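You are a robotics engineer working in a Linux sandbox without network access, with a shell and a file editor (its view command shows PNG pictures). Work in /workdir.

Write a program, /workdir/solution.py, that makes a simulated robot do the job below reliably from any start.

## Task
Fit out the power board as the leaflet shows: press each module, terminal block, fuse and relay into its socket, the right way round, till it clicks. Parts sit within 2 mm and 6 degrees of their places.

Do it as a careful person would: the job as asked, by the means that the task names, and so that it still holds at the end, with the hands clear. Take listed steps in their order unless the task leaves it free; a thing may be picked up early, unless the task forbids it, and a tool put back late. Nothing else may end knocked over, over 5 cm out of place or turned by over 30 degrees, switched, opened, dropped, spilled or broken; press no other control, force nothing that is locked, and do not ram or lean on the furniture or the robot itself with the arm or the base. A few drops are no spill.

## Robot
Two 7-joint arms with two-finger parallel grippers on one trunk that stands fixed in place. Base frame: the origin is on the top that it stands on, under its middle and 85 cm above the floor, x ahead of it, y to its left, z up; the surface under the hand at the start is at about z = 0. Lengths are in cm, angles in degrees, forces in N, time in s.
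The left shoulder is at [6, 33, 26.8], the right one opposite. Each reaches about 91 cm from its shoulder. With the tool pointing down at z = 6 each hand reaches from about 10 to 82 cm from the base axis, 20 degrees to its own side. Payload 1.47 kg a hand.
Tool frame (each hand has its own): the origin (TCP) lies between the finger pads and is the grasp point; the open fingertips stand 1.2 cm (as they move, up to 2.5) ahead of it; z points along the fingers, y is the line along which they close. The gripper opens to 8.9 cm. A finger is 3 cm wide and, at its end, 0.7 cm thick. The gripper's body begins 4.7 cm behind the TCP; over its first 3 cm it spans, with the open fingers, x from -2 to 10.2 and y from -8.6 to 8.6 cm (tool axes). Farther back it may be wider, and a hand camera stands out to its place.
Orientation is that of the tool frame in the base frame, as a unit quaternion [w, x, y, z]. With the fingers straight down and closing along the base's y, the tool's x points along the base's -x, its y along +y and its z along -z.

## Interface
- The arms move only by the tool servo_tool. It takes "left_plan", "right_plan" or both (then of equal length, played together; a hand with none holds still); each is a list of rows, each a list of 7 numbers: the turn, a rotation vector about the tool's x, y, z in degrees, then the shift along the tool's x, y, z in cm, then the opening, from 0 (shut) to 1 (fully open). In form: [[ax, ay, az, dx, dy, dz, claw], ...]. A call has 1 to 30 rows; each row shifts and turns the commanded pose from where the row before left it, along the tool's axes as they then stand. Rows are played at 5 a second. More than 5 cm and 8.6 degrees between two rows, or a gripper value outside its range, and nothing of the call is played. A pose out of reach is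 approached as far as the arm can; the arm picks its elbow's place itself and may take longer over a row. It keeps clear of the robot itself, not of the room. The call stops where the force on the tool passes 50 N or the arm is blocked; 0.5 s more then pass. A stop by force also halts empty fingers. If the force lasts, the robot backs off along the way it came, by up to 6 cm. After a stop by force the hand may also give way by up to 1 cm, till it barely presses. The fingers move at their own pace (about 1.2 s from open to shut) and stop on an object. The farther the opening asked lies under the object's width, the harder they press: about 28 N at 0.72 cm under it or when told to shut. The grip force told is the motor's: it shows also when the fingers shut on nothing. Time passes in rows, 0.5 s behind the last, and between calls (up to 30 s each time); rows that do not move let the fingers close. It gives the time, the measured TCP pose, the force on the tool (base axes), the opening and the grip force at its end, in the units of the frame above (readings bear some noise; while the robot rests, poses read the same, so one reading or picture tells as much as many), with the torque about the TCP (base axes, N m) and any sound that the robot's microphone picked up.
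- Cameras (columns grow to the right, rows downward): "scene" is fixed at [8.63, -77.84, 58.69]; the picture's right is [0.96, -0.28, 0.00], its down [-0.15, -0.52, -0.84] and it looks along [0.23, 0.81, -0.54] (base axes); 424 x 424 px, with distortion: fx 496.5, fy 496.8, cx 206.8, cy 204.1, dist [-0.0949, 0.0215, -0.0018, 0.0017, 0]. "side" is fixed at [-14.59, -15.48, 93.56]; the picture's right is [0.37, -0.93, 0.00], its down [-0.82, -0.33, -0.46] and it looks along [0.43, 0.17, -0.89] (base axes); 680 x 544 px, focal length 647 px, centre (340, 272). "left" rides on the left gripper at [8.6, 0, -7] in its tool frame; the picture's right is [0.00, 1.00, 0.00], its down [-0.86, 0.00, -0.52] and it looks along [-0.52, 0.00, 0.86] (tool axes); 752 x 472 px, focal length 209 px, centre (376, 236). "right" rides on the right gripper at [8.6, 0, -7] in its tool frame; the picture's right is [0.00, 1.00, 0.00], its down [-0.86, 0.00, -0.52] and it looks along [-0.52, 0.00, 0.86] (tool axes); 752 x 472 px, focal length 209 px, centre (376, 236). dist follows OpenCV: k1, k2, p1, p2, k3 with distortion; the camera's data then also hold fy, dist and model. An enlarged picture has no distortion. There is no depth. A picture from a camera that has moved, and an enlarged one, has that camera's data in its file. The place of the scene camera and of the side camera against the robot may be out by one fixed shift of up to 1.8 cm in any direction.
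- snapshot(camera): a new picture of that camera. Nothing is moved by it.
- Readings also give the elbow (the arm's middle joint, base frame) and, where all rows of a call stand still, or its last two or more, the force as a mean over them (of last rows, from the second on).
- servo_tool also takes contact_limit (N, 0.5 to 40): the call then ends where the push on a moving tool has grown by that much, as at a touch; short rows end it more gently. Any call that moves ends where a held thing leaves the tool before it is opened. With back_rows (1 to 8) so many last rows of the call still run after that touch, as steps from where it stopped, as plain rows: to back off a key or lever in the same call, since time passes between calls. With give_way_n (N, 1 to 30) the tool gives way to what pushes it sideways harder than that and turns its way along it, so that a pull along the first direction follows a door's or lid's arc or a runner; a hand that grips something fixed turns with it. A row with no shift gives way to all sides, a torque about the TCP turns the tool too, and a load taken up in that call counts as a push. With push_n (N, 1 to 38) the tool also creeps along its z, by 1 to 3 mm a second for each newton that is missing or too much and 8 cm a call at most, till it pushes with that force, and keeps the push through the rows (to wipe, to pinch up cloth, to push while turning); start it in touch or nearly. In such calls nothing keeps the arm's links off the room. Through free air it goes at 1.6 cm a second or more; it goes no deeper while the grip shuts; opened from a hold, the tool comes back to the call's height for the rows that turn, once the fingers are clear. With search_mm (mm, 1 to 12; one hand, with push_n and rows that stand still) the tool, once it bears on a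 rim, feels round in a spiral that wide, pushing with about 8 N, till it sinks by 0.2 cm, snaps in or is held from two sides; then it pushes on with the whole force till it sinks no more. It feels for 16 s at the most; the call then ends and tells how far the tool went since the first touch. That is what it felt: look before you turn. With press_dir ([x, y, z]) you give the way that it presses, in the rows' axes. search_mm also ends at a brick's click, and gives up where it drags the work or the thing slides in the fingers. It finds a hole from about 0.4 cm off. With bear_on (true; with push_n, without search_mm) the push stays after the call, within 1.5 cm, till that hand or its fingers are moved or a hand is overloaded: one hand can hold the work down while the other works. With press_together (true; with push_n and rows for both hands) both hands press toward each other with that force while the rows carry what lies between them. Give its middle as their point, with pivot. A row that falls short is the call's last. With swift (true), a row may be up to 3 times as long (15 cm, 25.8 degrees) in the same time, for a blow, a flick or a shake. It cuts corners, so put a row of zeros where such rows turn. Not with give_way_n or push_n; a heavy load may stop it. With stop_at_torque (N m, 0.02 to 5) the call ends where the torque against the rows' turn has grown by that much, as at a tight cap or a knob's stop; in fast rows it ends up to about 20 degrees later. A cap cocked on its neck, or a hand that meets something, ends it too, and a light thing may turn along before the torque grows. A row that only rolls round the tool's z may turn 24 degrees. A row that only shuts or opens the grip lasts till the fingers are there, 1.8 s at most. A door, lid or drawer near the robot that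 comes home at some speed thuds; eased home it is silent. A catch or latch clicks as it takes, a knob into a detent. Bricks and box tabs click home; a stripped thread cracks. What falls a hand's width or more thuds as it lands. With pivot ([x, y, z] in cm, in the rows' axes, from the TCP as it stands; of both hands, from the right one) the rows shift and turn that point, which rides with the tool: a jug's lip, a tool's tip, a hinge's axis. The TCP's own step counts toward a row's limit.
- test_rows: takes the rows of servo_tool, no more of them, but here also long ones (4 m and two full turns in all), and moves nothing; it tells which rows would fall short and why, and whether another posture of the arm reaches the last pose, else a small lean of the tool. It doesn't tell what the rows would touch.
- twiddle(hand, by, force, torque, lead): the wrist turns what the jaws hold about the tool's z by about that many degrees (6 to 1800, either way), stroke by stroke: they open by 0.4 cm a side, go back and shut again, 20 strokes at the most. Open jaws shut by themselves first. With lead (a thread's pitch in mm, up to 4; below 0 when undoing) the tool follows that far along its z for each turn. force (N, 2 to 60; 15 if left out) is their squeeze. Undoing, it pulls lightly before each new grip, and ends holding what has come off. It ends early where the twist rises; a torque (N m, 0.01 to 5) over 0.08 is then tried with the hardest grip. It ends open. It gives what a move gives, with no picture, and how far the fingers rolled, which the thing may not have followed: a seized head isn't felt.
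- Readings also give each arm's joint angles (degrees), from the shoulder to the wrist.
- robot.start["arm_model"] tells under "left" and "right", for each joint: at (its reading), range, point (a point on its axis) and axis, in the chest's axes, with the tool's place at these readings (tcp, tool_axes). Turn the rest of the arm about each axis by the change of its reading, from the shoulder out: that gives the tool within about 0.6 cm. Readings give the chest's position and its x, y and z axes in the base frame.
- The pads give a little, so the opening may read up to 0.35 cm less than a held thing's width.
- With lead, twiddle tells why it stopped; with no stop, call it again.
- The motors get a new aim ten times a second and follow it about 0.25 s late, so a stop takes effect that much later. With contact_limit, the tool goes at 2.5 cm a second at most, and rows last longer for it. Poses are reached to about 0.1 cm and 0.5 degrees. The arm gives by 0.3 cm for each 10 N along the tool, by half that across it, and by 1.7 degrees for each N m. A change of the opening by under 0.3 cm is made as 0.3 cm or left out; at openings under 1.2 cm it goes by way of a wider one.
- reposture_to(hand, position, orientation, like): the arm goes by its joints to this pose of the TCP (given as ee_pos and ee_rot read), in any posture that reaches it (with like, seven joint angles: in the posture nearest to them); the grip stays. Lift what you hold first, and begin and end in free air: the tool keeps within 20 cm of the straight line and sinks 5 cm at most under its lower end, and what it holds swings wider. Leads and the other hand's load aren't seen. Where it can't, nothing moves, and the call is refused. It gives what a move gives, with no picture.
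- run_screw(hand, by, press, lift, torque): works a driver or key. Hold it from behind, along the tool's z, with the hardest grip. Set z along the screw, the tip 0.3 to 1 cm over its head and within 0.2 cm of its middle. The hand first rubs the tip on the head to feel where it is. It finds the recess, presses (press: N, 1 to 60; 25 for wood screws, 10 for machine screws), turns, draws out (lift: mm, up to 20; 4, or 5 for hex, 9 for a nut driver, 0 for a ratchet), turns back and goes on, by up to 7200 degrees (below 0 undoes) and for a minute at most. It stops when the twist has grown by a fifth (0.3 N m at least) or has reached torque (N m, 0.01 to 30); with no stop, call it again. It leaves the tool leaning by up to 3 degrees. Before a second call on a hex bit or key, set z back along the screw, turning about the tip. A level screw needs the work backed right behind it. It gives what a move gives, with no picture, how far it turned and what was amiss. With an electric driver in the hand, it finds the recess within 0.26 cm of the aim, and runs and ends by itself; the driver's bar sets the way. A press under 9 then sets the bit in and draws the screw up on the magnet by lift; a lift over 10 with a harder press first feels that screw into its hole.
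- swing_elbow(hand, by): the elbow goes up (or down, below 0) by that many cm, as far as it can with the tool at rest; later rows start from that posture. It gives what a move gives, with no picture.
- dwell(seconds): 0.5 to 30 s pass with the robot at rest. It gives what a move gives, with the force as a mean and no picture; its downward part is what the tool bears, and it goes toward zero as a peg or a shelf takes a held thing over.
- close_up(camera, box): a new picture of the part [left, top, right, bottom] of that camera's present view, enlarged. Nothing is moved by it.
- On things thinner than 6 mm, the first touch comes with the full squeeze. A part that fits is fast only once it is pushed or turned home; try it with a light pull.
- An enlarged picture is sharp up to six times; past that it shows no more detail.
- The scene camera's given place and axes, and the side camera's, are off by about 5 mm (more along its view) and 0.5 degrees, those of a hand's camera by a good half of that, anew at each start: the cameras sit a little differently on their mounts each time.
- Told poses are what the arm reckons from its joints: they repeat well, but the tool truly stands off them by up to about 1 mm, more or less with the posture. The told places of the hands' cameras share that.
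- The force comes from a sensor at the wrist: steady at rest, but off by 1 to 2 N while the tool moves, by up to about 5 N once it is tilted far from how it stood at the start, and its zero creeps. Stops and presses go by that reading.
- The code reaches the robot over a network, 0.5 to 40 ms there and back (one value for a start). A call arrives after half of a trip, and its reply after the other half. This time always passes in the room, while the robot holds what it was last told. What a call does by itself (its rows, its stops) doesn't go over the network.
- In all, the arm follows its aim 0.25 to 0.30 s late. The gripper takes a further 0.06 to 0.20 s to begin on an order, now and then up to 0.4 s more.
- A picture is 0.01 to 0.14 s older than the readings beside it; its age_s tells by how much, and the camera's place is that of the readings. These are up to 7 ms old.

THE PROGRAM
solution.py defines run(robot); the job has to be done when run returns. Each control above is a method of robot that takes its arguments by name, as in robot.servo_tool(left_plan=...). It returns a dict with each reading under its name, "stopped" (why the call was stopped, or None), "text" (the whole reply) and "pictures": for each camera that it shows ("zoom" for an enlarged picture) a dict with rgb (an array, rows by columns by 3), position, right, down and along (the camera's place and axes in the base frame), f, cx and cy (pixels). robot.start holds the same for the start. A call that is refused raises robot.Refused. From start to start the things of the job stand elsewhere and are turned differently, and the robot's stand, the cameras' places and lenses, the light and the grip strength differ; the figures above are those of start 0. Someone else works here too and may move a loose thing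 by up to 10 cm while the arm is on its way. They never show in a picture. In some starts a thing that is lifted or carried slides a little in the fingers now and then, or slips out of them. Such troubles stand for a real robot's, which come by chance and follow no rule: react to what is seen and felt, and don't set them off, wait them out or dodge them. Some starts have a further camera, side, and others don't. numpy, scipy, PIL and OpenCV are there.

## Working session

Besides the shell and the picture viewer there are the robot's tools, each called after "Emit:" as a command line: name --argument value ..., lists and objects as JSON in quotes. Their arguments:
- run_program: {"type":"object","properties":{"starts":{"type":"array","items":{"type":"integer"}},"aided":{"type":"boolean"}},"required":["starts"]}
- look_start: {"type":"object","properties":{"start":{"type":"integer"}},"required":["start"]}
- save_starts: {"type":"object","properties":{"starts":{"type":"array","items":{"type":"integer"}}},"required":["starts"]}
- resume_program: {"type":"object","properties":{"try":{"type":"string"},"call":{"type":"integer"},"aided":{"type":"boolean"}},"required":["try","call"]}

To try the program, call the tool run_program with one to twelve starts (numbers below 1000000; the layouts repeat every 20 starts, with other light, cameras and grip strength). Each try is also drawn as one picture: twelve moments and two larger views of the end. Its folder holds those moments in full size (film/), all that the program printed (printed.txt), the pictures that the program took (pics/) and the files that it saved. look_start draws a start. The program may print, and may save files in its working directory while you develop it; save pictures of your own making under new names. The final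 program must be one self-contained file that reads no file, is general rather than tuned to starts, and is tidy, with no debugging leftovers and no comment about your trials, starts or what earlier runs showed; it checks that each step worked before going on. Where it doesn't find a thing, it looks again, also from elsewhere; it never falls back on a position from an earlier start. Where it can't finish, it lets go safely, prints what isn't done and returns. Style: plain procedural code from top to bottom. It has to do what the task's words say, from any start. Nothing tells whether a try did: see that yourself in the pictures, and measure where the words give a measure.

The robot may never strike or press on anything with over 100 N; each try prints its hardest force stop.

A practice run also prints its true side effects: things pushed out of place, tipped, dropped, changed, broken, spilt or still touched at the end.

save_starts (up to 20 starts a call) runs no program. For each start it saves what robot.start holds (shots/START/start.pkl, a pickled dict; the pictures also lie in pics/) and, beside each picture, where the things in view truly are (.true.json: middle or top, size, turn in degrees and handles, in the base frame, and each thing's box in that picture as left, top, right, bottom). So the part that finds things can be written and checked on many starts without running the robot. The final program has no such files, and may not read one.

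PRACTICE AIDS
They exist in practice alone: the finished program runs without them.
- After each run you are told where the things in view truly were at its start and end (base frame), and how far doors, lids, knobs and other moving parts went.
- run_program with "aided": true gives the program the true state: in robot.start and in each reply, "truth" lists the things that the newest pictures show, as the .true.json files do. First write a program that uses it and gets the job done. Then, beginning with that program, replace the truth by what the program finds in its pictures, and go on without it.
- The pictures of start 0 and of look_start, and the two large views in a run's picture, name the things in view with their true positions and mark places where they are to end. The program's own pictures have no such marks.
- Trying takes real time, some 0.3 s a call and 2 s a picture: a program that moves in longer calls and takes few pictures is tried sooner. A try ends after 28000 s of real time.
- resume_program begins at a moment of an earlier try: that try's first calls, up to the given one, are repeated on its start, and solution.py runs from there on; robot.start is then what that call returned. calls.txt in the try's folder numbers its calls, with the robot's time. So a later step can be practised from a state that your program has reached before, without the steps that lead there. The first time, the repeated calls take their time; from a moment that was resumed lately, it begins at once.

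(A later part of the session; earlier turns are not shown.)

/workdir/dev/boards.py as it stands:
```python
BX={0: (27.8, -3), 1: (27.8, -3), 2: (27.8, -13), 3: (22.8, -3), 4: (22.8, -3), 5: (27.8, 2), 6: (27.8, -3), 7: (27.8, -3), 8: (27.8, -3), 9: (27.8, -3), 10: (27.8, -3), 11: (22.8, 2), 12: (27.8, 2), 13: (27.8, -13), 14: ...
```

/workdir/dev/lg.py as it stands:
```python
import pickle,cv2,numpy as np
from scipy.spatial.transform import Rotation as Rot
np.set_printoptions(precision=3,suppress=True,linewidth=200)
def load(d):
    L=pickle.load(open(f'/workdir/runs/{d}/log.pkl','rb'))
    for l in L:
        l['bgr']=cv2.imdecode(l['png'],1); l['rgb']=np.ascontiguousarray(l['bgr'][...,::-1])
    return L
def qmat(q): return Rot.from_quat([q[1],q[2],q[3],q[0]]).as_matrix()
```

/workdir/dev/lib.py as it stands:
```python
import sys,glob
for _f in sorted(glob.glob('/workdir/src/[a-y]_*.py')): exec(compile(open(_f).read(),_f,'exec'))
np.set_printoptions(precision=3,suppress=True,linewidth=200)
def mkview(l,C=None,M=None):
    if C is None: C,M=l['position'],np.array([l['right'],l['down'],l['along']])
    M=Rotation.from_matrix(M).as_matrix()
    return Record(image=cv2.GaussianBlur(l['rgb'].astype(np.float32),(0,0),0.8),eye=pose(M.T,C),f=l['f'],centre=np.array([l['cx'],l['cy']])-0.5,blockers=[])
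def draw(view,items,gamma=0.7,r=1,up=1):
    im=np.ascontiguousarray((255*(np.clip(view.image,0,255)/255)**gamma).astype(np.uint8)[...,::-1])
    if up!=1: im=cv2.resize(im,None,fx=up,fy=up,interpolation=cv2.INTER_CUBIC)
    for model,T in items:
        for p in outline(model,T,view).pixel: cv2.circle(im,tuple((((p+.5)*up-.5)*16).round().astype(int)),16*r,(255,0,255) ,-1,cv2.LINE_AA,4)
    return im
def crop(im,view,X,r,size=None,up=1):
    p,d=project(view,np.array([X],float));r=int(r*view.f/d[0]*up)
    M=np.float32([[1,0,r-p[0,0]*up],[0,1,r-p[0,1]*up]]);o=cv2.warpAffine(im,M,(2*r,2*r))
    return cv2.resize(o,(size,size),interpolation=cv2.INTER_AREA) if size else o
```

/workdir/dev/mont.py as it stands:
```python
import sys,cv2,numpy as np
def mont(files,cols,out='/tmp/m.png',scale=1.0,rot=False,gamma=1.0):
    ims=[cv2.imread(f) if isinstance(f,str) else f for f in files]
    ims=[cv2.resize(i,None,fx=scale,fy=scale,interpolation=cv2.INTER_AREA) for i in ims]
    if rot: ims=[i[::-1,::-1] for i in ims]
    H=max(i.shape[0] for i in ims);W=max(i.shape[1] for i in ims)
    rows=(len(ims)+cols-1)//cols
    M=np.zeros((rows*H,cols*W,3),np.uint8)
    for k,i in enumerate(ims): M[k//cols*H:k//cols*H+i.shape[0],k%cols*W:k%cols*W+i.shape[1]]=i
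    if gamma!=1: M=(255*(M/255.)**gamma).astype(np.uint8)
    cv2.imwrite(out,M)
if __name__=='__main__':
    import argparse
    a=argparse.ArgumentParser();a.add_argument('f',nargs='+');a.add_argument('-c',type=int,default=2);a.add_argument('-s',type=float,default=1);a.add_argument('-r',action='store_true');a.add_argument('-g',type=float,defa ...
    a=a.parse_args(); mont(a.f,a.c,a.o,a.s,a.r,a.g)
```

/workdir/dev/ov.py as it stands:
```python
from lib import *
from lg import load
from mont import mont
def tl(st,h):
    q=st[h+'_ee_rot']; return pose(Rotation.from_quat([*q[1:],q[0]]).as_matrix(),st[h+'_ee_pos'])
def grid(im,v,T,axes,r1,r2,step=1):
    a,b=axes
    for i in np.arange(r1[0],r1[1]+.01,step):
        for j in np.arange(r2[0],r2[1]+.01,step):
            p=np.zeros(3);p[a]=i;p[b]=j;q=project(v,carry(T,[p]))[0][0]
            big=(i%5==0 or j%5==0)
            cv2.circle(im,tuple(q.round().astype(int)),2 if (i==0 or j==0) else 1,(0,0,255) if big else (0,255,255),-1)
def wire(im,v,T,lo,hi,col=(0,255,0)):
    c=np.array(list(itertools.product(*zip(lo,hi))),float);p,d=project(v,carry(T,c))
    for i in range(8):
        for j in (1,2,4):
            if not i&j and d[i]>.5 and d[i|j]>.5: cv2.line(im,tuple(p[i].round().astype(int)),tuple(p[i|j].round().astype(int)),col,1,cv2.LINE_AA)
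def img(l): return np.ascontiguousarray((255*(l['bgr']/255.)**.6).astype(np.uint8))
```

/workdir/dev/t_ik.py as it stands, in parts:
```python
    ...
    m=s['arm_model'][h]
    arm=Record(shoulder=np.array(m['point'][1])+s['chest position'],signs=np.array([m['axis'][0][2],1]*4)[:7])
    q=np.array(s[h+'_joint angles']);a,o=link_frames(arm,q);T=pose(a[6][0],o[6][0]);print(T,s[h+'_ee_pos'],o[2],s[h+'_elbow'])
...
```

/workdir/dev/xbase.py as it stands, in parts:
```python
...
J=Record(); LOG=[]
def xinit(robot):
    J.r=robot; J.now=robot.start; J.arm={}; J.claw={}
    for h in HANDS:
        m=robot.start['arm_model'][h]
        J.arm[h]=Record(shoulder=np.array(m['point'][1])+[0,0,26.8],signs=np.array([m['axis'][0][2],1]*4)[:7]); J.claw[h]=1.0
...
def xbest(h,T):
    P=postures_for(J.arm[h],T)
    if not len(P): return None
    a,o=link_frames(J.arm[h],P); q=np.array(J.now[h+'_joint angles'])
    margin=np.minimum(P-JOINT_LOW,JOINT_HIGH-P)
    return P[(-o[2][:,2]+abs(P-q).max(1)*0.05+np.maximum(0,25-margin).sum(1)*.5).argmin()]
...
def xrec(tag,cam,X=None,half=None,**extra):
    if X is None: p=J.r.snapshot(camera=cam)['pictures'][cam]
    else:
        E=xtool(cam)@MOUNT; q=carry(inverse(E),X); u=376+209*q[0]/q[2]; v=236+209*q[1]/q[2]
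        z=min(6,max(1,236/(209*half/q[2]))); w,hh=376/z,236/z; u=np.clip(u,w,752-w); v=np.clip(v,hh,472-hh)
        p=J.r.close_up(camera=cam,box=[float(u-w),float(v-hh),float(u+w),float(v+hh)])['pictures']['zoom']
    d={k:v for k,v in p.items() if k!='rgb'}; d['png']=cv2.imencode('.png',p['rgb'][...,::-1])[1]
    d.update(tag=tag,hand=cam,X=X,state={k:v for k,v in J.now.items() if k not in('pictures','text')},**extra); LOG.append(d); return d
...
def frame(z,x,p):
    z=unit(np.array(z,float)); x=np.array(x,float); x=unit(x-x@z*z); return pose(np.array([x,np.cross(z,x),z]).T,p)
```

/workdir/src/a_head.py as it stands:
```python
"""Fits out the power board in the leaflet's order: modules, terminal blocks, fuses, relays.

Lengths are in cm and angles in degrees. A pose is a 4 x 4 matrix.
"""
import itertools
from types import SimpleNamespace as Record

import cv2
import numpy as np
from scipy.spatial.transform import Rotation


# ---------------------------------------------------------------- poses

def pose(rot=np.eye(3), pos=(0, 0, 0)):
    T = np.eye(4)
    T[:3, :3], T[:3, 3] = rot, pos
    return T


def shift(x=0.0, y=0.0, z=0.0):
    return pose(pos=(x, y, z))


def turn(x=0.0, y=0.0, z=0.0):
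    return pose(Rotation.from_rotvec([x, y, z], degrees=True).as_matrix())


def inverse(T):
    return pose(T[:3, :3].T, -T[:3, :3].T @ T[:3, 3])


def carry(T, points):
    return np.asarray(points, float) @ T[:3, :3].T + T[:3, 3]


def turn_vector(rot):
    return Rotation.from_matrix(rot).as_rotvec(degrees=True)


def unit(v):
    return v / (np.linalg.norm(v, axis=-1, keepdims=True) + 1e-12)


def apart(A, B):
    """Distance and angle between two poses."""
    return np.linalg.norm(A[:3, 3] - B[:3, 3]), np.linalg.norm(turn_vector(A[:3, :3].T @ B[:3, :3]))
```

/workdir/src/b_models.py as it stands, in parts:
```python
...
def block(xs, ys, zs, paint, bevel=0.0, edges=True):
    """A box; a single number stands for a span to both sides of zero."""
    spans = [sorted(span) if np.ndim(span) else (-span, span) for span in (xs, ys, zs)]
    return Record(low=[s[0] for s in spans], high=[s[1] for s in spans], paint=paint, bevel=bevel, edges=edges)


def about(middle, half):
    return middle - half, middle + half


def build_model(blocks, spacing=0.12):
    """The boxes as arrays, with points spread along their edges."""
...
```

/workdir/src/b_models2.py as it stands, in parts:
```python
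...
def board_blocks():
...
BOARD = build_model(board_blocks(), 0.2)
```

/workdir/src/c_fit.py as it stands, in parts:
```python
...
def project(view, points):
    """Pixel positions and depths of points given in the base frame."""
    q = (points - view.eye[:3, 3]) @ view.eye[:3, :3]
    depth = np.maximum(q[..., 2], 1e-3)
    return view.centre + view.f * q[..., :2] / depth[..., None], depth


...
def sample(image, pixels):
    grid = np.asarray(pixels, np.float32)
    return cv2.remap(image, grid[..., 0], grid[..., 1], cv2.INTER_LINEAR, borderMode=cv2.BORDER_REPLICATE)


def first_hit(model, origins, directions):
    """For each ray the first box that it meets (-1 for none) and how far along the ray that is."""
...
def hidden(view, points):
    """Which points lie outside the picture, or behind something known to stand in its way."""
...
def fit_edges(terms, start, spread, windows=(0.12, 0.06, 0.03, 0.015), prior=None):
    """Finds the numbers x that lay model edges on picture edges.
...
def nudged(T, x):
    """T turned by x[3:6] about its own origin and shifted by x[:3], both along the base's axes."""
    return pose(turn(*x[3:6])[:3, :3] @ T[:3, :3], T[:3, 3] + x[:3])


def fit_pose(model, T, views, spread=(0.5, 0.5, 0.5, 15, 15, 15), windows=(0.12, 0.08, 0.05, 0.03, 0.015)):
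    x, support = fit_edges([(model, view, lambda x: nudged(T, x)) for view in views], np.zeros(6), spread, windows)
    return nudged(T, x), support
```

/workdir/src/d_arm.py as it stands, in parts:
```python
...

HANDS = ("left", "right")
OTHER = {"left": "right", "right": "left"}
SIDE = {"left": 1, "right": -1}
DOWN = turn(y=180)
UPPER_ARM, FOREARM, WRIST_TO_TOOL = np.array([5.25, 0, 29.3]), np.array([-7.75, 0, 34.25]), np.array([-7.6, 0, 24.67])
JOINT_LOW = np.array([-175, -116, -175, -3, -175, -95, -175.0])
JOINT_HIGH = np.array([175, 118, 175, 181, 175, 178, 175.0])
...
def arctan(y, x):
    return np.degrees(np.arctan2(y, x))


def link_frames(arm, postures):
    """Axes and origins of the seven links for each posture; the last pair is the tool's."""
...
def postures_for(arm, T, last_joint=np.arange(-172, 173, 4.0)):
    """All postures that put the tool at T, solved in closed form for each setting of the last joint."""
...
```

View /tmp/m.png

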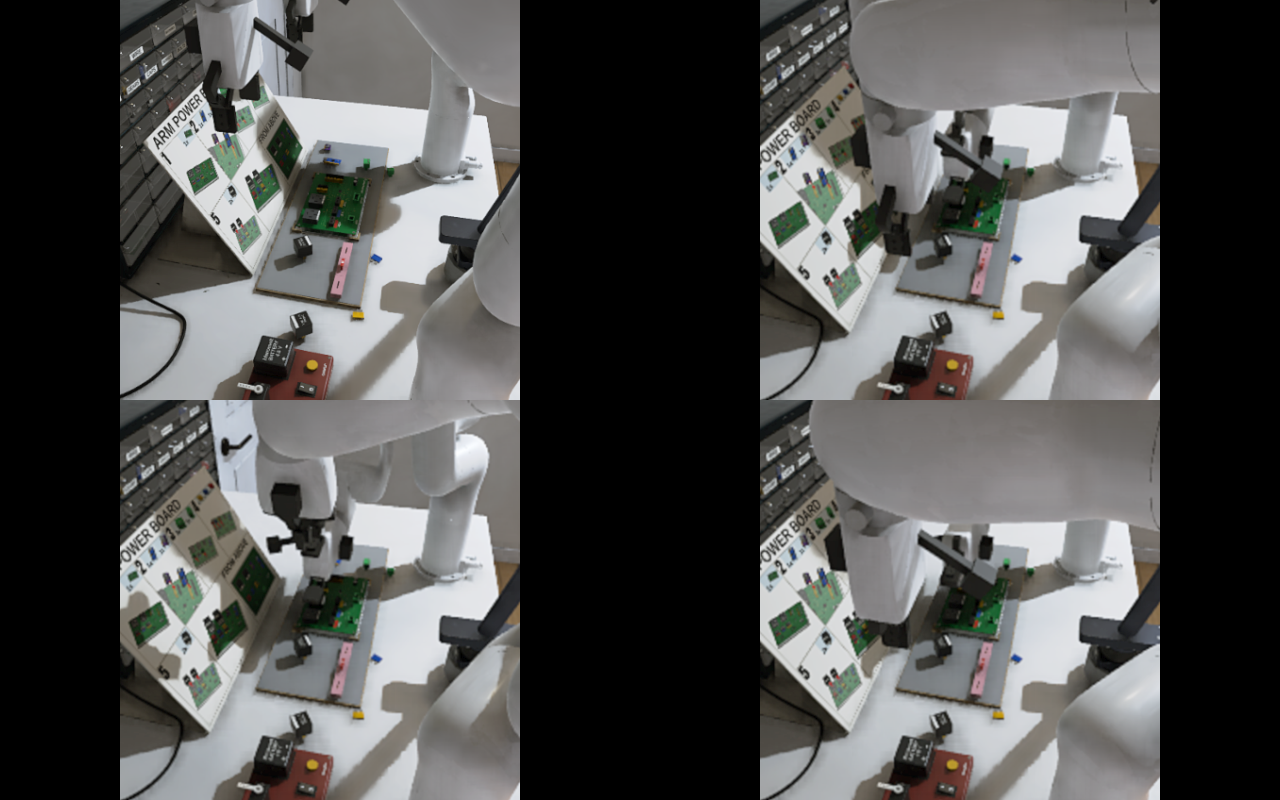

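```bash
cd /workdir; python3 dev/mont.py runs/005_start2/film/11*.png runs/006_start2/film/11*.png runs/006_start22/film/11*.png runs/004_start2/film/11*.png -c 4 -g .7 -s .6; cd dev; cat > /tmp/a.py <<'EOF'
import sys; sys.path.insert(0,'/workdir/dev')
from ov import *
exec(open('/workdir/dev/xbase.py').read())
import pickle
s=pickle.load(open('/workdir/shots/2/start.pkl','rb')); xinit(Record(start=s)); J.now=dict(s)
h='right'
for T in (shift(30,-35,25)@DOWN,shift(30,-35,20)@turn(z=-180)@DOWN,shift(30,-35,23)@turn(z=-180)@DOWN,frame((0,1,0),(1,0,0),(30,-2,16))):
    q0=np.array(J.now[h+'_joint angles']); q=xbest(h,T); print(q0,q)
    a,o=link_frames(J.arm[h],np.linspace(q0,q,8)); print(' tcp',o[6].round(0).tolist()); print(' cam',(o[6]+a[6]@[9,0,-8]).round(0).tolist()); J.now[h+'_joint angles']=q
EOF
python3 /tmp/a.py
```

```text
[  61.7  -44.1  -42.7  130.3  -28.3   85.7 -149.6] [  43.95  -61.34  -33.5   150.19  -29.01   87.   -152.  ]
 tcp [[39.0, -32.0, 30.0], [38.0, -33.0, 29.0], [36.0, -33.0, 29.0], [35.0, -34.0, 28.0], [34.0, -34.0, 27.0], [32.0, -34.0, 27.0], [31.0, -35.0, 26.0], [30.0, -35.0, 25.0]]
 cam [[30.0, -32.0, 38.0], [29.0, -33.0, 37.0], [27.0, -33.0, 37.0], [26.0, -34.0, 36.0], [25.0, -34.0, 35.0], [24.0, -34.0, 35.0], [22.0, -35.0, 34.0], [21.0, -35.0, 33.0]]
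[  43.95  -61.34  -33.5   150.19  -29.01   87.   -152.  ] [-106.1    33.25  123.58  137.95  149.81  -65.3  -144.  ]
 tcp [[30.0, -35.0, 25.0], [36.0, -27.0, 29.0], [44.0, -21.0, 29.0], [52.0, -22.0, 25.0], [56.0, -29.0, 19.0], [51.0, -36.0, 14.0], [41.0, -38.0, 14.0], [30.0, -35.0, 20.0]]
 cam [[21.0, -35.0, 33.0], [25.0, -25.0, 35.0], [34.0, -18.0, 34.0], [43.0, -16.0, 30.0], [50.0, -20.0, 26.0], [51.0, -27.0, 23.0], [47.0, -33.0, 23.0], [39.0, -35.0, 28.0]]
[-106.1    33.25  123.58  137.95  149.81  -65.3  -144.  ] [-106.64   34.88  126.64  134.48  150.9   -70.65 -144.  ]
 tcp [[30.0, -35.0, 20.0], [30.0, -35.0, 20.0], [30.0, -35.0, 21.0], [30.0, -35.0, 21.0], [30.0, -35.0, 22.0], [30.0, -35.0, 22.0], [30.0, -35.0, 23.0], [30.0, -35.0, 23.0]]
 cam [[39.0, -35.0, 28.0], [39.0, -35.0, 28.0], [39.0, -35.0, 29.0], [39.0, -35.0, 29.0], [39.0, -35.0, 30.0], [39.0, -35.0, 30.0], [39.0, -35.0, 31.0], [39.0, -35.0, 31.0]]
[-106.64   34.88  126.64  134.48  150.9   -70.65 -144.  ] [-36.17  10.77  51.07 160.91 102.54  79.02 -80.  ]
 tcp [[30.0, -35.0, 23.0], [36.0, -31.0, 16.0], [41.0, -27.0, 11.0], [43.0, -21.0, 8.0], [43.0, -15.0, 7.0], [41.0, -9.0, 8.0], [36.0, -5.0, 11.0], [30.0, -2.0, 16.0]]
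 cam [[39.0, -35.0, 31.0], [44.0, -33.0, 26.0], [47.0, -29.0, 22.0], [48.0, -26.0, 18.0], [48.0, -22.0, 16.0], [47.0, -18.0, 15.0], [43.0, -13.0, 15.0], [39.0, -10.0, 16.0]]
```

View /tmp/m.png

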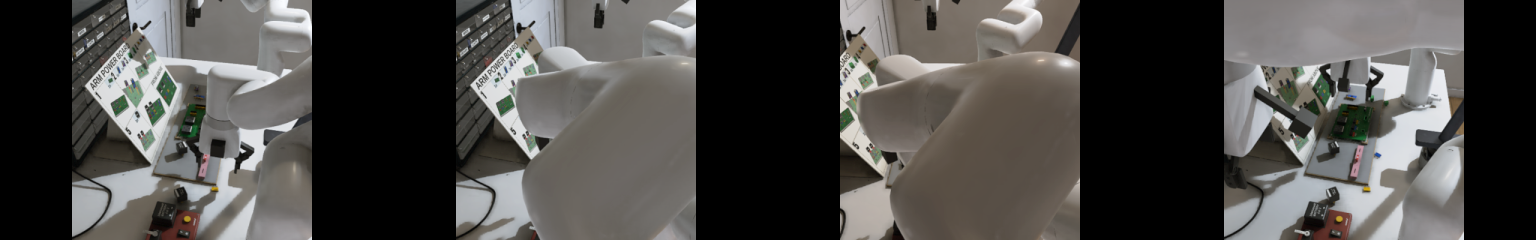

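```bash
cd /workdir
cat > src/e_space.py <<'EOF'


# ---------------------------------------------------------------- what must not be bumped

TABLE, MAT_TOP, FOAM_TOP = -2.08, -1.18, -0.18
WIDEST = 8.89
LOOSE_PARTS_HEIGHT = 4.8


def solids_of(blocks, T=np.eye(4)):
    """Rounded boxes, one in a row: axes, middle, half sizes of the core, and the radius around the core."""
    return placed(T, np.array([[*np.eye(3).ravel(), *np.add(b.high, b.low) / 2,
                                *np.maximum(np.subtract(b.high, b.low) / 2 - b.bevel, 0), b.bevel] for b in blocks]))


def placed(T, solids):
    axes = T[:3, :3] @ solids[:, :9].reshape(-1, 3, 3)
    return np.c_[axes.reshape(-1, 9), carry(T, solids[:, 9:12]), solids[:, 12:]]


def balls_of(blocks, spacing):
    """Balls (x, y, z, radius) spread over the surfaces of rounded boxes."""
    balls = []
    for row in solids_of(blocks):
        counts = np.ceil(2 * row[12:15] / spacing).astype(int) + 1
        grid = np.array(list(itertools.product(*(np.linspace(-1, 1, n) for n in counts))))
        grid = grid[abs(grid).max(1) == 1]
        balls.append(np.c_[row[9:12] + grid * row[12:15], np.full(len(grid), row[15])])
    return np.concatenate(balls)


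def moved(T, balls):
    return np.c_[carry(T, balls[:, :3]), balls[:, 3]]


def gaps(balls, solids, within=4.0):
    """How far each ball is from the nearest solid, as long as that is less than within."""
    def distances(points, some):
        axes = some[:, :9].reshape(-1, 3, 3)
        local = (points @ axes.transpose(1, 0, 2).reshape(3, -1)).reshape(len(points), -1, 3)
        out = abs(local - np.einsum("nj,njk->nk", some[:, 9:12], axes)) - some[:, 12:15]
        x, y, z = np.maximum(out, 0).transpose(2, 0, 1)
        return np.sqrt(x * x + y * y + z * z) + np.minimum(np.maximum(np.maximum(out[..., 0], out[..., 1]), out[..., 2]), 0) - some[:, 15]

    flat = balls.reshape(-1, 4)
    middle = (flat[:, :3].min(0) + flat[:, :3].max(0)) / 2
    spread = (np.linalg.norm(flat[:, :3] - middle, axis=1) + flat[:, 3]).max()
    near = solids[distances(middle[None], solids)[0] < spread + within]
    if not len(near):
        return np.full(balls.shape[:-1], within)
    return np.minimum(distances(flat[:, :3], near).min(1) - flat[:, 3], within).reshape(balls.shape[:-1])


def fingertip(opening):
    """How far the fingertips stand ahead of the tool's origin."""
    return np.sqrt(5.5 ** 2 - (opening / 2 - 0.9) ** 2) - 2.97


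def finger_blocks(opening):
    tip, blocks = fingertip(opening), []
    for side in (1, -1):
        inner = side * opening / 2
        blocks += [block(1.6, (inner, inner + side * 0.72), (tip - 4.3, tip), "black"),
                   block(0.9, (inner + side * 0.5, inner + side * 1.4), (tip - 4.3, tip - 0.65), "black")]
    return blocks


def palm_blocks(opening):
    tip = fingertip(opening)
    blocks = [block(2.7, 5.2, (-8, -4.4), "white", 1.0), block(3.6, 5.3, (-15, -7), "white", 1.5), block((-5.3, -3), 1.8, (-15, -8.3), "black")]
    for side in (1, -1):
        inner = side * opening / 2
        blocks += [block(1.55, (inner, inner + side * 2.2), (tip - 7.2, tip - 3.7), "black", 0.4),
                   block(1.2, (inner + side, inner + side * 4.9), (-8, tip - 5.3), "black", 0.6)]
    return blocks


CAMERA_BLOCKS = [block((6.3, 10.2), 2.3, (-10.7, -6.7), "black", 0.5), block((3, 7.5), 1.0, (-13.5, -9), "black", 1.0)]
LINK_BALLS = np.array([  # link, place in its frame, radius
    (0, 0, 0, -22, 5), (0, 0, 0, -16, 5), (0, 0, 0, -10, 5), (0, 0, 0, -5, 5.5), (0, 0, 0, 0, 6), (1, 0, 6.5, 0, 6), (1, 0, 5, 8, 5.5),
    (1, 0, 1, 15, 5), (2, -4, 0, -9, 5), (2, 0, 3, 0, 5.5), (3, 0, -4, 0, 5.5), (3, -4, -3, 6, 5), (3, -7.75, 0, 12, 4.5),
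    (3, -7.75, 0, 19, 4.5), (4, 0, -3, -9, 4.5), (4, 0, -6, -4, 4.3), (4, 0, -6, 0, 4.3), (5, 0, 1.5, 0, 4.3), (5, -4, 0, 0, 4.5),
    (5, -7.6, 0, 1, 4.5), (5, -7.6, 0, 6, 4.3), (6, 0, 2, -11.5, 4), (6, 0, -2, -11.5, 4), (6, 0, 2.7, -6.5, 3), (6, 0, -2.7, -6.5, 3),
    (6, 8.3, 0, -8.7, 3), (6, -4, 0, -11, 2.5), (6, 0, 0, -0.5, 2.8)])
LINKS = LINK_BALLS[:, 0].astype(int)
MAY_MEET = (LINKS[:, None] - LINKS[None, :] >= 3) & ((LINKS[None, :] < 2) | (LINKS[:, None] == 6))


@functools.lru_cache(maxsize=None)
def hand_shape(opening):
    fingers, rest = finger_blocks(opening), palm_blocks(opening) + CAMERA_BLOCKS
    fine = np.concatenate([balls_of(fingers, 0.4), balls_of(rest, 1.3)])
    return Record(solids=solids_of(fingers + rest), fine=fine, coarse=balls_of(fingers + rest, 4.4), tips=balls_of(fingers, 0.55),
                  model=build_model(fingers + palm_blocks(opening), 99))


def arm_balls(arm, postures):
    axes, origins = link_frames(arm, postures)
    centres = np.stack([origins[int(row[0])] + axes[int(row[0])] @ row[1:4] for row in LINK_BALLS], 1)
    return np.concatenate([centres, np.broadcast_to(LINK_BALLS[:, 4:], centres.shape[:2] + (1,))], -1)


def arm_solids(arm, posture, opening):
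    balls = arm_balls(arm, posture)[0][LINKS < 6]
    axes, origins = link_frames(arm, posture)
    links = np.c_[np.tile(np.eye(3).ravel(), (len(balls), 1)), balls[:, :3], np.zeros((len(balls), 3)), balls[:, 3]]
    return np.concatenate([links, placed(pose(axes[6][0], origins[6][0]), hand_shape(round(opening, 1)).solids)])


def arm_gaps(arm, postures, solids):
    """For each posture how far the arm stays from the solids and from itself."""
    balls = arm_balls(arm, postures)
    a, b = np.nonzero(MAY_MEET)
    own = np.linalg.norm(balls[:, a, :3] - balls[:, b, :3], axis=-1) - balls[:, a, 3] - balls[:, b, 3]
    return np.minimum(gaps(balls[:, (LINKS > 0) & (LINKS < 6)], solids).min(1), own.min(1))


def stand_solids(arms):
    """The post between the arms, and the flanges under them."""
    blocks = [block(4.7, 4.7, (-5, 14.7), None, 4.7), block((-10, 8), 3.2, (10, 13.5), None), block(2.4, 2.4, (0, 90), None, 2.4)]
    flanges = [solids_of([block(6.1, 2.6, (0, 1.2), None)], shift(*arm.shoulder[:2]) @ turn(z=angle))
               for arm in arms for angle in range(0, 180, 45)]
    columns = [solids_of([block(4.7, 4.7, (-5, 26), None, 4.7)], shift(*arm.shoulder[:2])) for arm in arms]
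    return np.concatenate([solids_of(blocks)] + flanges + columns)


def bench_solids(board):
    """The table and all that is set up around the board: mat, fuse foam, brackets, leaflet, drawers and bench tools."""
    blocks = [block(150, 150, (TABLE - 9, TABLE), None), block(9.1, 25, (TABLE - 9, MAT_TOP), None),
              block(about(-4.8, 0.8), about(17.8, 6.3), (TABLE, FOAM_TOP), None), block(6.0, 9.3, (TABLE, 0), None),
              block((-5.0, -3.6), (-7.4, -5.0), (0, 1.2), None),
              block((-7, 4.5), (36, 51), (TABLE, 5), None), block((-15, 50), (51, 100), (TABLE, 12), None),
              block((31, 70), 100, (TABLE, 50), None)]
    blocks += [block((x * 4.8, x * 6.5), (y * 8.1, y * 9.8), (TABLE, 0.4), None) for x in (1, -1) for y in (1, -1)]
    blocks += [b for b in board_blocks() if b.high[2] - b.low[2] > 0.5]
    leaflet = solids_of([block((0, 15), (-21.5, 23.5), (0, 33), None)], board @ shift(10.3, 0, TABLE) @ turn(y=36))
    return np.concatenate([solids_of(blocks, board), leaflet])
EOF
sed -i 's/^import itertools/import functools\nimport itertools/' src/a_head.py
cat > src/f_move.py <<'EOF'


# ---------------------------------------------------------------- moving

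NOMINAL_MOUNT = shift(8.6, 0, -7.03) @ turn(y=-31.165) @ turn(z=90)
TRAVEL_GAP = 1.5


class Setback(Exception):
    """A step did not work out; the part is looked for and tried again."""


def set_up(robot):
    """The record of all that is known about the robot and the bench."""
    cell = Record(robot=robot, now=robot.start, arms=[], board=None, parts=[], random=np.random.default_rng(0),
                  bench=solids_of([block(150, 150, (-9, 15), None), block((36, 150), 150, (-9, 22), None)]))
    for name, side in (("right", -1), ("left", 1)):
        model = robot.start["arm_model"][name]
        arm = Record(name=name, side=side, shoulder=np.add(model["point"][1], robot.start["chest position"]),
                     signs=np.array([round(model["axis"][0][2]), 1] * 4)[:7], opening=WIDEST, asked=WIDEST, load=None,
                     mount=NOMINAL_MOUNT, bias=np.zeros(3), eye_bias=np.zeros(3), white=np.ones(3), calibrated=False)
        arm.eye_bias = told_tool(robot.start["pictures"][name])[:3, 3] - tool(cell, arm)[:3, 3]
        cell.arms.append(arm)
    cell.arms[0].other, cell.arms[1].other = cell.arms[::-1]
    cell.stand = stand_solids(cell.arms)
    return cell


def reading(cell, arm, name):
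    return np.array(cell.now[f"{arm.name}_{name}"], float)


def tool(cell, arm):
    w, x, y, z = reading(cell, arm, "ee_rot")
    return pose(Rotation.from_quat([x, y, z, w]).as_matrix(), reading(cell, arm, "ee_pos") - arm.bias)


def told_tool(picture):
    """The tool's pose that goes with the place told for a hand camera."""
    axes = Rotation.from_matrix(np.array([picture["right"], picture["down"], picture["along"]]).T).as_matrix()
    return pose(axes, picture["position"]) @ inverse(NOMINAL_MOUNT)


def glide(cell, arm, goal, step=4.0, **options):
    """Takes the tool straight to goal. Returns why it stopped short, or None."""
    start = tool(cell, arm)
    distance, angle = apart(start, goal)
    count = int(max(1, np.ceil(distance / step), np.ceil(angle / 8)))
    twist, axes, rows = turn_vector(start[:3, :3].T @ goal[:3, :3]) / count, start[:3, :3], []
    for _ in range(count):
        rows.append([float(v) for v in (*twist, *axes.T @ (goal[:3, 3] - start[:3, 3]) / count, arm.asked / WIDEST)])
        axes = axes @ turn(*twist)[:3, :3]
    for first in range(0, count, 30):
        cell.now = cell.robot.servo_tool(**{arm.name + "_plan": rows[first:first + 30]}, **options)
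        if cell.now["stopped"]:
            return cell.now["stopped"]
    return None


def set_fingers(cell, arm, opening):
    """Opens or shuts the fingers and returns the width at which they came to rest."""
    arm.asked = float(np.clip(opening, 0, WIDEST))
    cell.now = cell.robot.servo_tool(**{arm.name + "_plan": [[0, 0, 0, 0, 0, 0, arm.asked / WIDEST]]})
    arm.opening = max(float(reading(cell, arm, "opening")), 0.0)
    return arm.opening


def settle(cell, seconds=0.5):
    cell.now = cell.robot.dwell(seconds=seconds)


def surroundings(cell, arm, with_other=True):
    """The solids that a travelling arm has to stay clear of."""
    solids = [cell.bench, cell.stand, solids_of([block(150, 150, (-9, LOOSE_PARTS_HEIGHT), None)])]
    if with_other:
        solids.append(arm_solids(arm.other, reading(cell, arm.other, "joint angles"), arm.other.opening))
        solids.append(solids_of([block(r, r, r, None, r) for r in load_balls(arm.other)[:, 3]],
                                tool(cell, arm.other) @ shift(*load_balls(arm.other)[0, :3])))
    return np.concatenate(solids)


def load_balls(arm):
    """A ball around what the hand holds, in the tool's frame."""
    if arm.load is None:
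        return np.zeros((1, 4))
    return np.array([[*carry(arm.load.in_hand, arm.load.kind.middle), arm.load.kind.radius]])


def travel_balls(arm):
    return np.concatenate([hand_shape(round(arm.opening, 1)).coarse, load_balls(arm)])


def awkwardness(arm, postures):
    """Counts against low elbows, a wrist turned over and joints near their ends."""
    elbow_height = link_frames(arm, postures)[1][2][:, 2] - arm.shoulder[2]
    spare = np.minimum(postures - JOINT_LOW, JOINT_HIGH - postures)
    return (0.25 * np.maximum(0, 24 - elbow_height) + 0.15 * np.maximum(0, 22 - spare).sum(1)
            + 0.04 * np.maximum(0, abs(postures[:, [0, 2, 4]]) - 85).sum(1))


def free_postures(arm, T, solids, near):
    """The postures for T that keep the arm clear, the best first, and what each costs when coming from near."""
    postures = postures_for(arm, T)
    if len(postures):
        clearance = arm_gaps(arm, postures, solids)
        postures, clearance = postures[clearance > TRAVEL_GAP], clearance[clearance > TRAVEL_GAP]
    if not len(postures):
        return postures, np.zeros(0)
    change = abs(postures - near) * [1, 1, 1, 1, 1, 1, 0.5]
    cost = awkwardness(arm, postures) + 0.012 * change.sum(1) + 0.015 * change.max(1) + 0.6 * (4 - clearance)
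    return postures[cost.argsort()], np.sort(cost)


def way_gap(arm, start, end, solids):
    """The least clearance while the joints go straight from start to end; none if the tool strays or sinks on the way."""
    postures = np.linspace(start, end, int(abs(end - start).sum() / 12) + 3)
    axes, origins = link_frames(arm, postures)
    path = origins[6]
    if np.linalg.norm(path - np.linspace(path[0], path[-1], len(path)), axis=1).max() > 15 or path[:, 2].min() < path[[0, -1], 2].min() - 3.5:
        return -1.0
    balls = travel_balls(arm)
    centres = path[:, None] + balls[:, :3] @ axes[6].transpose(0, 2, 1)
    swept = np.concatenate([centres, np.broadcast_to(balls[:, 3:], centres.shape[:2] + (1,))], -1)
    return min(gaps(swept, solids).min(), arm_gaps(arm, postures, solids).min())


def find_route(cell, arm, start, end, solids):
    """Postures that lead from start to end through free air, or None."""
    needed = min(TRAVEL_GAP, way_gap(arm, start, start, solids), way_gap(arm, end, end, solids)) - 0.3
    if way_gap(arm, start, end, solids) > needed:
        return [end]
    branches = [[start]], [[end]]
    for attempt in range(250):
        via = start + cell.random.uniform(0, 1) * (end - start) + cell.random.normal(0, 1, 7) * min(6 + attempt / 3, 35)
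        via = np.clip(via, JOINT_LOW + 8, JOINT_HIGH - 8)
        if way_gap(arm, via, via, solids) < 2.5:
            continue
        links = []
        for grown in branches:
            nearest = sorted(grown, key=lambda branch: abs(branch[-1] - via).sum())[:2]
            links.append(next((branch for branch in grown[:1] + nearest if way_gap(arm, branch[-1], via, solids) > needed), None))
        if all(links):
            return links[0][1:] + [via] + links[1][::-1]
        for grown, link in zip(branches, links):
            if link:
                grown.append(link + [via])
    return None


def follow(cell, arm, route):
    for posture in route:
        axes, origins = link_frames(arm, posture)
        x, y, z, w = Rotation.from_matrix(axes[6][0]).as_quat()
        try:
            cell.now = cell.robot.reposture_to(hand=arm.name, position=(origins[6][0] + arm.bias).tolist(),
                                               orientation=[float(w), float(x), float(y), float(z)], like=posture.tolist())
        except cell.robot.Refused:
            return False
        if cell.now["stopped"]:
            raise Setback(f"the {arm.name} arm was stopped on its way: {cell.now['stopped']}")
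    return True


def visit(cell, arm, poses, near=None):
    """Travels to the handiest of the poses. Returns whether one could be reached."""
    solids, options = surroundings(cell, arm), []
    for T in poses:
        if gaps(moved(T, travel_balls(arm)), solids).min() > 0.6:
            postures, costs = free_postures(arm, T, solids, reading(cell, arm, "joint angles") if near is None else near)
            options += zip(costs, postures)
    tried = []
    for _, posture in sorted(options, key=lambda option: option[0]):
        if len(tried) < 5 and all(abs(posture - earlier).max() > 25 for earlier in tried):
            tried.append(posture)
            route = find_route(cell, arm, reading(cell, arm, "joint angles"), posture, solids)
            if route and follow(cell, arm, route):
                return True
    return False


def park(cell, arm):
    """Takes a hand out of the way, up and to its own side."""
    places = [shift(*arm.shoulder + [26, 10 * arm.side, 3]) @ turn(z=arm.side * yaw) @ DOWN for yaw in (45, 90, 135)]
    if min(apart(tool(cell, arm), T)[0] for T in places) > 3 and not visit(cell, arm, places):
        raise Setback(f"the {arm.name} arm finds no way to its resting place")


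# ---------------------------------------------------------------- looking

def look(cell, arm, target, half):
    """A picture by the hand's camera that shows at least half cm to each side of target."""
    wide = cell.robot.start["pictures"][arm.name]
    size = np.array(wide["rgb"].shape[1::-1], float)
    pixel, depth = project(Record(eye=tool(cell, arm) @ arm.mount, f=wide["f"], centre=size / 2), np.asarray(target, float))
    reach = size / 2 / np.clip(size[1] / 2 * depth / (wide["f"] * half), 1.0, 6.0)
    pixel = np.clip(pixel, reach, size - reach)
    picture = cell.robot.close_up(camera=arm.name, box=[*map(float, pixel - reach), *map(float, pixel + reach)])["pictures"]["zoom"]
    T = shift(*-arm.bias - arm.eye_bias) @ told_tool(picture)
    return Record(image=cv2.GaussianBlur(picture["rgb"].astype(np.float32), (0, 0), 0.8) / arm.white.astype(np.float32),
                  tool=T, eye=T @ arm.mount, f=picture["f"], centre=np.array([picture["cx"], picture["cy"]]) - 0.5,
                  blockers=[(hand_shape(round(arm.opening, 1)).model, T)])


def viewing_poses(arm, target, bearing, slant, distance):
    """Tool poses from which the camera sees target past the fingers, looking toward bearing at a slant from the vertical."""
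    sight = (turn(z=bearing) @ turn(y=-slant))[:3, :3] @ [0, 0, -1]
    poses = []
    for yaw in range(0, 360, 30):
        upright = turn(z=yaw) @ DOWN
        x, _, z = upright[:3, :3].T @ sight
        axes = (upright @ turn(y=arctan(x, z) - np.clip(arctan(x, z), -26, 6)))[:3, :3]
        poses.append(pose(axes, target - distance * sight - axes @ arm.mount[:3, 3]))
    return poses
EOF
python3 - <<'EOF'
import re
s=open('/workdir/src/d_arm.py').read()
s=s.replace('''HANDS = ("left", "right")
OTHER = {"left": "right", "right": "left"}
SIDE = {"left": 1, "right": -1}
''','')
open('/workdir/src/d_arm.py','w').write(s)
EOF
cd dev; python3 -c "
from lib import *
print(NOMINAL_MOUNT, [len(getattr(hand_shape(2.0),k)) for k in('fine','coarse','tips','solids')])"
```

```text
[[ 0.    -0.856 -0.518  8.6  ]
 [ 1.     0.     0.     0.   ]
 [ 0.    -0.518  0.856 -7.03 ]
 [ 0.     0.     0.     1.   ]] [1393, 118, 512, 13]
```

```bash
cd /workdir; sed -i 's/block(4.7, 4.7, (-5, 26), None, 4.7)/block(4.7, 4.7, (-5, 19), None, 4.7)/' src/e_space.py
cat > src/g_board.py <<'EOF'


# ---------------------------------------------------------------- finding the board, and how each camera sits on its hand

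MAP_SCALE = 8


def chroma(image):
    """Colour without brightness."""
    level = image.mean(-1, keepdims=True)
    return (image - level) / (level + 12)


def top_view(view, height, corner, size, scale):
    """The picture laid onto a level plane (rows along x, columns along y), and where it shows that plane."""
    xs, ys = np.meshgrid(*(corner[k] + np.arange(int(size[k] * scale)) / scale for k in (0, 1)), indexing="ij")
    points = np.stack([xs, ys, np.full(xs.shape, height)], -1)
    coarse = points[::4, ::4]
    unseen = hidden(view, coarse.reshape(-1, 3)).reshape(coarse.shape[:2]).astype(np.uint8)
    unseen = cv2.resize(cv2.dilate(unseen, np.ones((3, 3))), xs.shape[::-1], interpolation=cv2.INTER_NEAREST)
    return sample(view.image, project(view, points)[0]), unseen == 0


def board_in(view):
    """The board's pose in a picture from above and how well the picture confirms it."""
    corner, scale, reach = np.array([-5.0, -60.0]), 3, 42
    image, seen = top_view(view, -TABLE, corner, (75, 120), scale)
    green = np.where(seen, np.clip(chroma(image) @ [-0.5, 1, -0.5], 0, 0.2) - 0.1, 0).astype(np.float32)
    grid = np.stack([*np.meshgrid(*[np.arange(-reach, reach + 1) / scale] * 2, indexing="ij"), np.full((2 * reach + 1,) * 2, 5.0)], -1)
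    box = first_hit(BOARD, grid.reshape(-1, 3), np.broadcast_to([0, 0, -1.0], (grid.size // 3, 3)))[0].reshape(grid.shape[:2])
    rim = (box < 0) & (cv2.dilate((box >= 0).astype(np.uint8), np.ones((11, 11))) > 0)
    pattern = ((box == 0).astype(np.float32) - rim - 0.5 * (box > 0)).astype(np.float32)
    guesses = []
    for yaw in range(0, 360, 5):
        turned = cv2.warpAffine(pattern, cv2.getRotationMatrix2D((reach, reach), yaw, 1), pattern.shape)
        match = cv2.filter2D(green, -1, turned, borderType=cv2.BORDER_CONSTANT)
        place = corner + np.array(np.unravel_index(match.argmax(), match.shape)) / scale
        guesses.append((match.max(), shift(*place, -TABLE) @ turn(z=yaw)))
    best = max(guesses, key=lambda guess: guess[0])[1]
    fits = [fit_pose(BOARD, best @ turn(z=yaw), [view], (1, 1, 0.6, 0.3, 0.3, 4), (0.8, 0.5, 0.3, 0.2, 0.1)) for yaw in (0, 180)]
    return max(fits, key=lambda fit: fit[1])


def set_white(arm, view):
    """Takes the camera's colour cast from the bright part of a picture of the bench."""
    colours = view.image[::4, ::4].reshape(-1, 3)
    level = colours.mean(1)
    bright = (level > np.percentile(level, 45)) & (colours.max(1) < 245)
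    cast = np.median(colours[bright] / level[bright, None], axis=0)
    arm.white = arm.white * cast
    view.image /= cast


def find_board(cell):
    arm = cell.arms[0]
    for hand in cell.arms:
        T = tool(cell, hand)
        if T[2, 3] < hand.shoulder[2] + 3:
            glide(cell, hand, shift(z=hand.shoulder[2] + 3 - T[2, 3]) @ T)
    park(cell, arm.other)
    for x, y in ((28, -6), (28, 8), (26, -20), (34, 0), (20, -8)):
        if visit(cell, arm, [shift(x, y, 28) @ DOWN]):
            settle(cell)
            view = look(cell, arm, (x, y, 0), 24)
            set_white(arm, view)
            board, support = board_in(view)
            if support > 0.3:
                cell.board, cell.bench = board, bench_solids(board)
                return
    raise Setback("the power board is not to be seen")


def calibrate(cell, arm):
    """Looks at the board from several sides to learn how the camera sits, and how this arm's readings are offset."""
    park(cell, arm.other)
    middle, views = cell.board[:3, 3], []
    for yaw, sideways, forward in ((0, 0, 0), (0, 0, 32), (0, 28, -18), (90, 0, 30), (90, 0, -25), (180, 0, -28), (180, 25, 10)):
        axes = turn(z=arm.side * yaw) @ DOWN @ turn(x=arm.side * sideways) @ turn(y=forward)
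        if visit(cell, arm, [shift(*middle) @ axes @ shift(*-arm.mount[:3, 3] - [-4, 0, distance]) for distance in (22, 25)]):
            settle(cell)
            views.append(look(cell, arm, middle, 8))
    guess = shift(*middle) @ turn(z=arctan(cell.board[1, 0], cell.board[0, 0]))

    def mount(x):
        return arm.mount @ pose(turn(*x[9:])[:3, :3], x[6:9])

    terms = [(BOARD, view, lambda x, view=view: view.eye @ inverse(view.tool @ mount(x)) @ nudged(guess, x)) for view in views]
    x, support = fit_edges(terms, np.zeros(12), [0.6, 0.6, 0.6, 0, 0, 2] + [0.5] * 6, (0.6, 0.4, 0.3, 0.2, 0.12, 0.06, 0.03))
    if len(views) < 4 or support < 0.3:
        raise Setback(f"the {arm.name} camera does not get a clear look at the board")
    arm.mount, arm.calibrated = mount(x), True
    if arm.other.calibrated:
        arm.bias = arm.bias + x[:3]
    else:
        cell.board = nudged(guess, x)
        cell.bench = bench_solids(cell.board)
EOF
cat > dev/t_board.py <<'EOF'
from lib import *
import pickle,time
from boards import BX
for k in range(20):
    s=pickle.load(open(f'/workdir/shots/{k}/start.pkl','rb'))
    cell=set_up(Record(start=s))
    for arm in cell.arms:
        v=mkview(s['pictures'][arm.name]); v.blockers=[(hand_shape(8.9).model,tool(cell,arm))]; set_white(arm,v)
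        t=time.time();B,sup=board_in(v); print(k,arm.name,arm.white,arm.eye_bias,B[:3,3]-[*BX[k],2.08],round(arctan(B[1,0],B[0,0]),1),round(sup,2),round(time.time()-t,2))
EOF
cd dev; python3 t_board.py
```

```text
0 right [1.024 0.995 0.98 ] [-0.036 -0.143  0.022] [ 0.156  0.19  -0.092] -0.0 0.67 0.34
0 left [1.003 0.999 0.997] [-0.079  0.057 -0.051] [-0.073  0.178  0.434] -0.3 0.55 0.36
1 right [1.016 1.023 0.96 ] [-0.08  -0.128 -0.002] [ 0.076 -0.139 -0.104] -0.1 0.63 0.35
1 left [1.092 1.013 0.891] [-0.031  0.107 -0.014] [ 0.482 -0.24  -0.304] -0.1 0.56 0.37
2 right [0.975 1.001 1.022] [-0.133  0.016  0.056] [-0.242 -0.228  0.351] -0.0 0.75 0.37
2 left [1.001 1.    0.998] [ 0.084 -0.036 -0.047] [-0.143  0.227  0.691] 0.0 0.54 0.38
3 right [1.03  1.016 0.953] [-0.163  0.02   0.068] [25.883 18.252  0.133] -45.2 0.06 0.33
3 left [1.065 1.017 0.915] [ 0.073  0.061 -0.029] [ 0.336  0.054 -0.428] -0.2 0.62 0.36
4 right [0.973 1.018 1.008] [-0.038 -0.171  0.048] [-0.175  0.211 -0.185] -0.4 0.55 0.34
4 left [1.013 1.017 0.967] [-0.05   0.088 -0.055] [28.417 -8.677 -0.194] -180.0 0.09 0.34
5 right [0.944 1.006 1.049] [-0.042  0.169  0.102] [0.161 0.063 0.127] -0.4 0.51 0.33
5 left [0.989 0.998 1.011] [ 0.031 -0.092 -0.037] [ 29.554 -14.197  -0.006] -34.5 0.1 0.32
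6 right [1.023 1.001 0.973] [-0.014  0.131  0.037] [29.457 18.787 -0.019] -49.9 0.11 0.32
6 left [1.081 1.015 0.9  ] [-0.016 -0.098 -0.025] [-0.195 -0.066  0.288] -0.3 0.66 0.34
7 right [0.997 0.998 1.005] [ 0.068 -0.113  0.062] [ 0.277 -0.243 -0.059] -0.7 0.61 0.32
7 left [1.006 1.    0.992] [-0.062  0.008 -0.002] [30.418 -2.214 -0.257] -25.8 0.17 0.34
8 right [1.042 1.007 0.946] [-0.176 -0.06   0.002] [-0.588  0.137  0.47 ] 0.2 0.71 0.35
8 left [1.021 1.023 0.953] [ 0.009  0.06  -0.033] [29.032 -7.5   -0.136] -129.4 0.11 0.38
9 right [1.04  1.023 0.93 ] [ 0.014 -0.146  0.025] [-0.194  0.184  0.342] -0.3 0.74 0.36
9 left [1.084 1.032 0.885] [-0.069  0.099 -0.028] [29.614 -3.884 -0.293] -24.8 0.18 0.36
10 right [0.967 1.013 1.018] [0.154 0.049 0.045] [ 0.29  -0.259  0.047] 0.0 0.62 0.32
10 left [1.025 1.013 0.96 ] [-0.103 -0.045 -0.023] [0.476 0.244 0.053] 0.1 0.67 0.38
11 right [0.987 0.998 1.014] [ 0.082 -0.105  0.055] [20.764  7.301  0.158] 140.4 0.1 0.33
11 left [1.021 0.997 0.981] [-0.069  0.051 -0.006] [ 0.    -0.1   -0.169] 0.2 0.67 0.34
12 right [0.975 1.001 1.024] [-0.116 -0.183  0.093] [-0.043 -0.294 -0.062] 0.0 0.69 0.33
12 left [0.998 1.003 0.996] [ 0.007  0.116 -0.004] [26.135 -4.689  0.004] -31.9 0.09 0.33
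13 right [1.021 1.    0.98 ] [ 0.056 -0.1    0.035] [ 0.053 -0.021  0.584] -0.3 0.72 0.33
13 left [1.027 1.006 0.966] [-0.088  0.072 -0.027] [ 0.127 -0.083  0.634] 0.1 0.53 0.34
14 right [1.027 1.009 0.962] [-0.134  0.123  0.035] [ 0.369  0.003 -0.585] -0.1 0.7 0.35
14 left [0.989 1.029 0.98 ] [ 0.041 -0.075 -0.039] [18.067 -6.46  -0.161] -172.0 0.11 0.34
15 right [1.02  1.    0.976] [0.107 0.028 0.016] [-0.16  -0.033  0.622] -0.3 0.7 0.31
15 left [1.05  1.012 0.937] [-0.104 -0.055 -0.025] [-0.701  0.076  0.13 ] -0.5 0.47 0.31
16 right [0.985 1.001 1.015] [-0.177  0.019  0.051] [ 0.081  0.002 -0.001] -0.5 0.6 0.31
16 left [1.024 1.012 0.96 ] [ 0.074  0.003 -0.038] [ 0.176 -0.194  0.138] -0.1 0.64 0.32
17 right [1.097 1.013 0.891] [-0.155 -0.069  0.03 ] [-0.373 -0.078 -0.182] 0.0 0.7 0.36
17 left [1.064 1.019 0.908] [ 0.018  0.063 -0.043] [ 0.253  0.046 -0.122] -0.1 0.56 0.34
18 right [1.005 1.    0.995] [0.045 0.184 0.048] [26.368 16.568  0.273] -43.8 0.07 0.34
18 left [0.991 0.99  1.018] [-0.029 -0.095 -0.029] [23.14  -4.012 -0.096] -12.6 0.07 0.33
19 right [0.954 0.989 1.056] [-0.111  0.105  0.051] [ 0.348  0.055 -0.648] -0.5 0.81 0.33
19 left [0.999 0.986 1.014] [ 0.015 -0.092 -0.024] [26.555 -0.929  0.16 ] -27.8 0.09 0.32
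```

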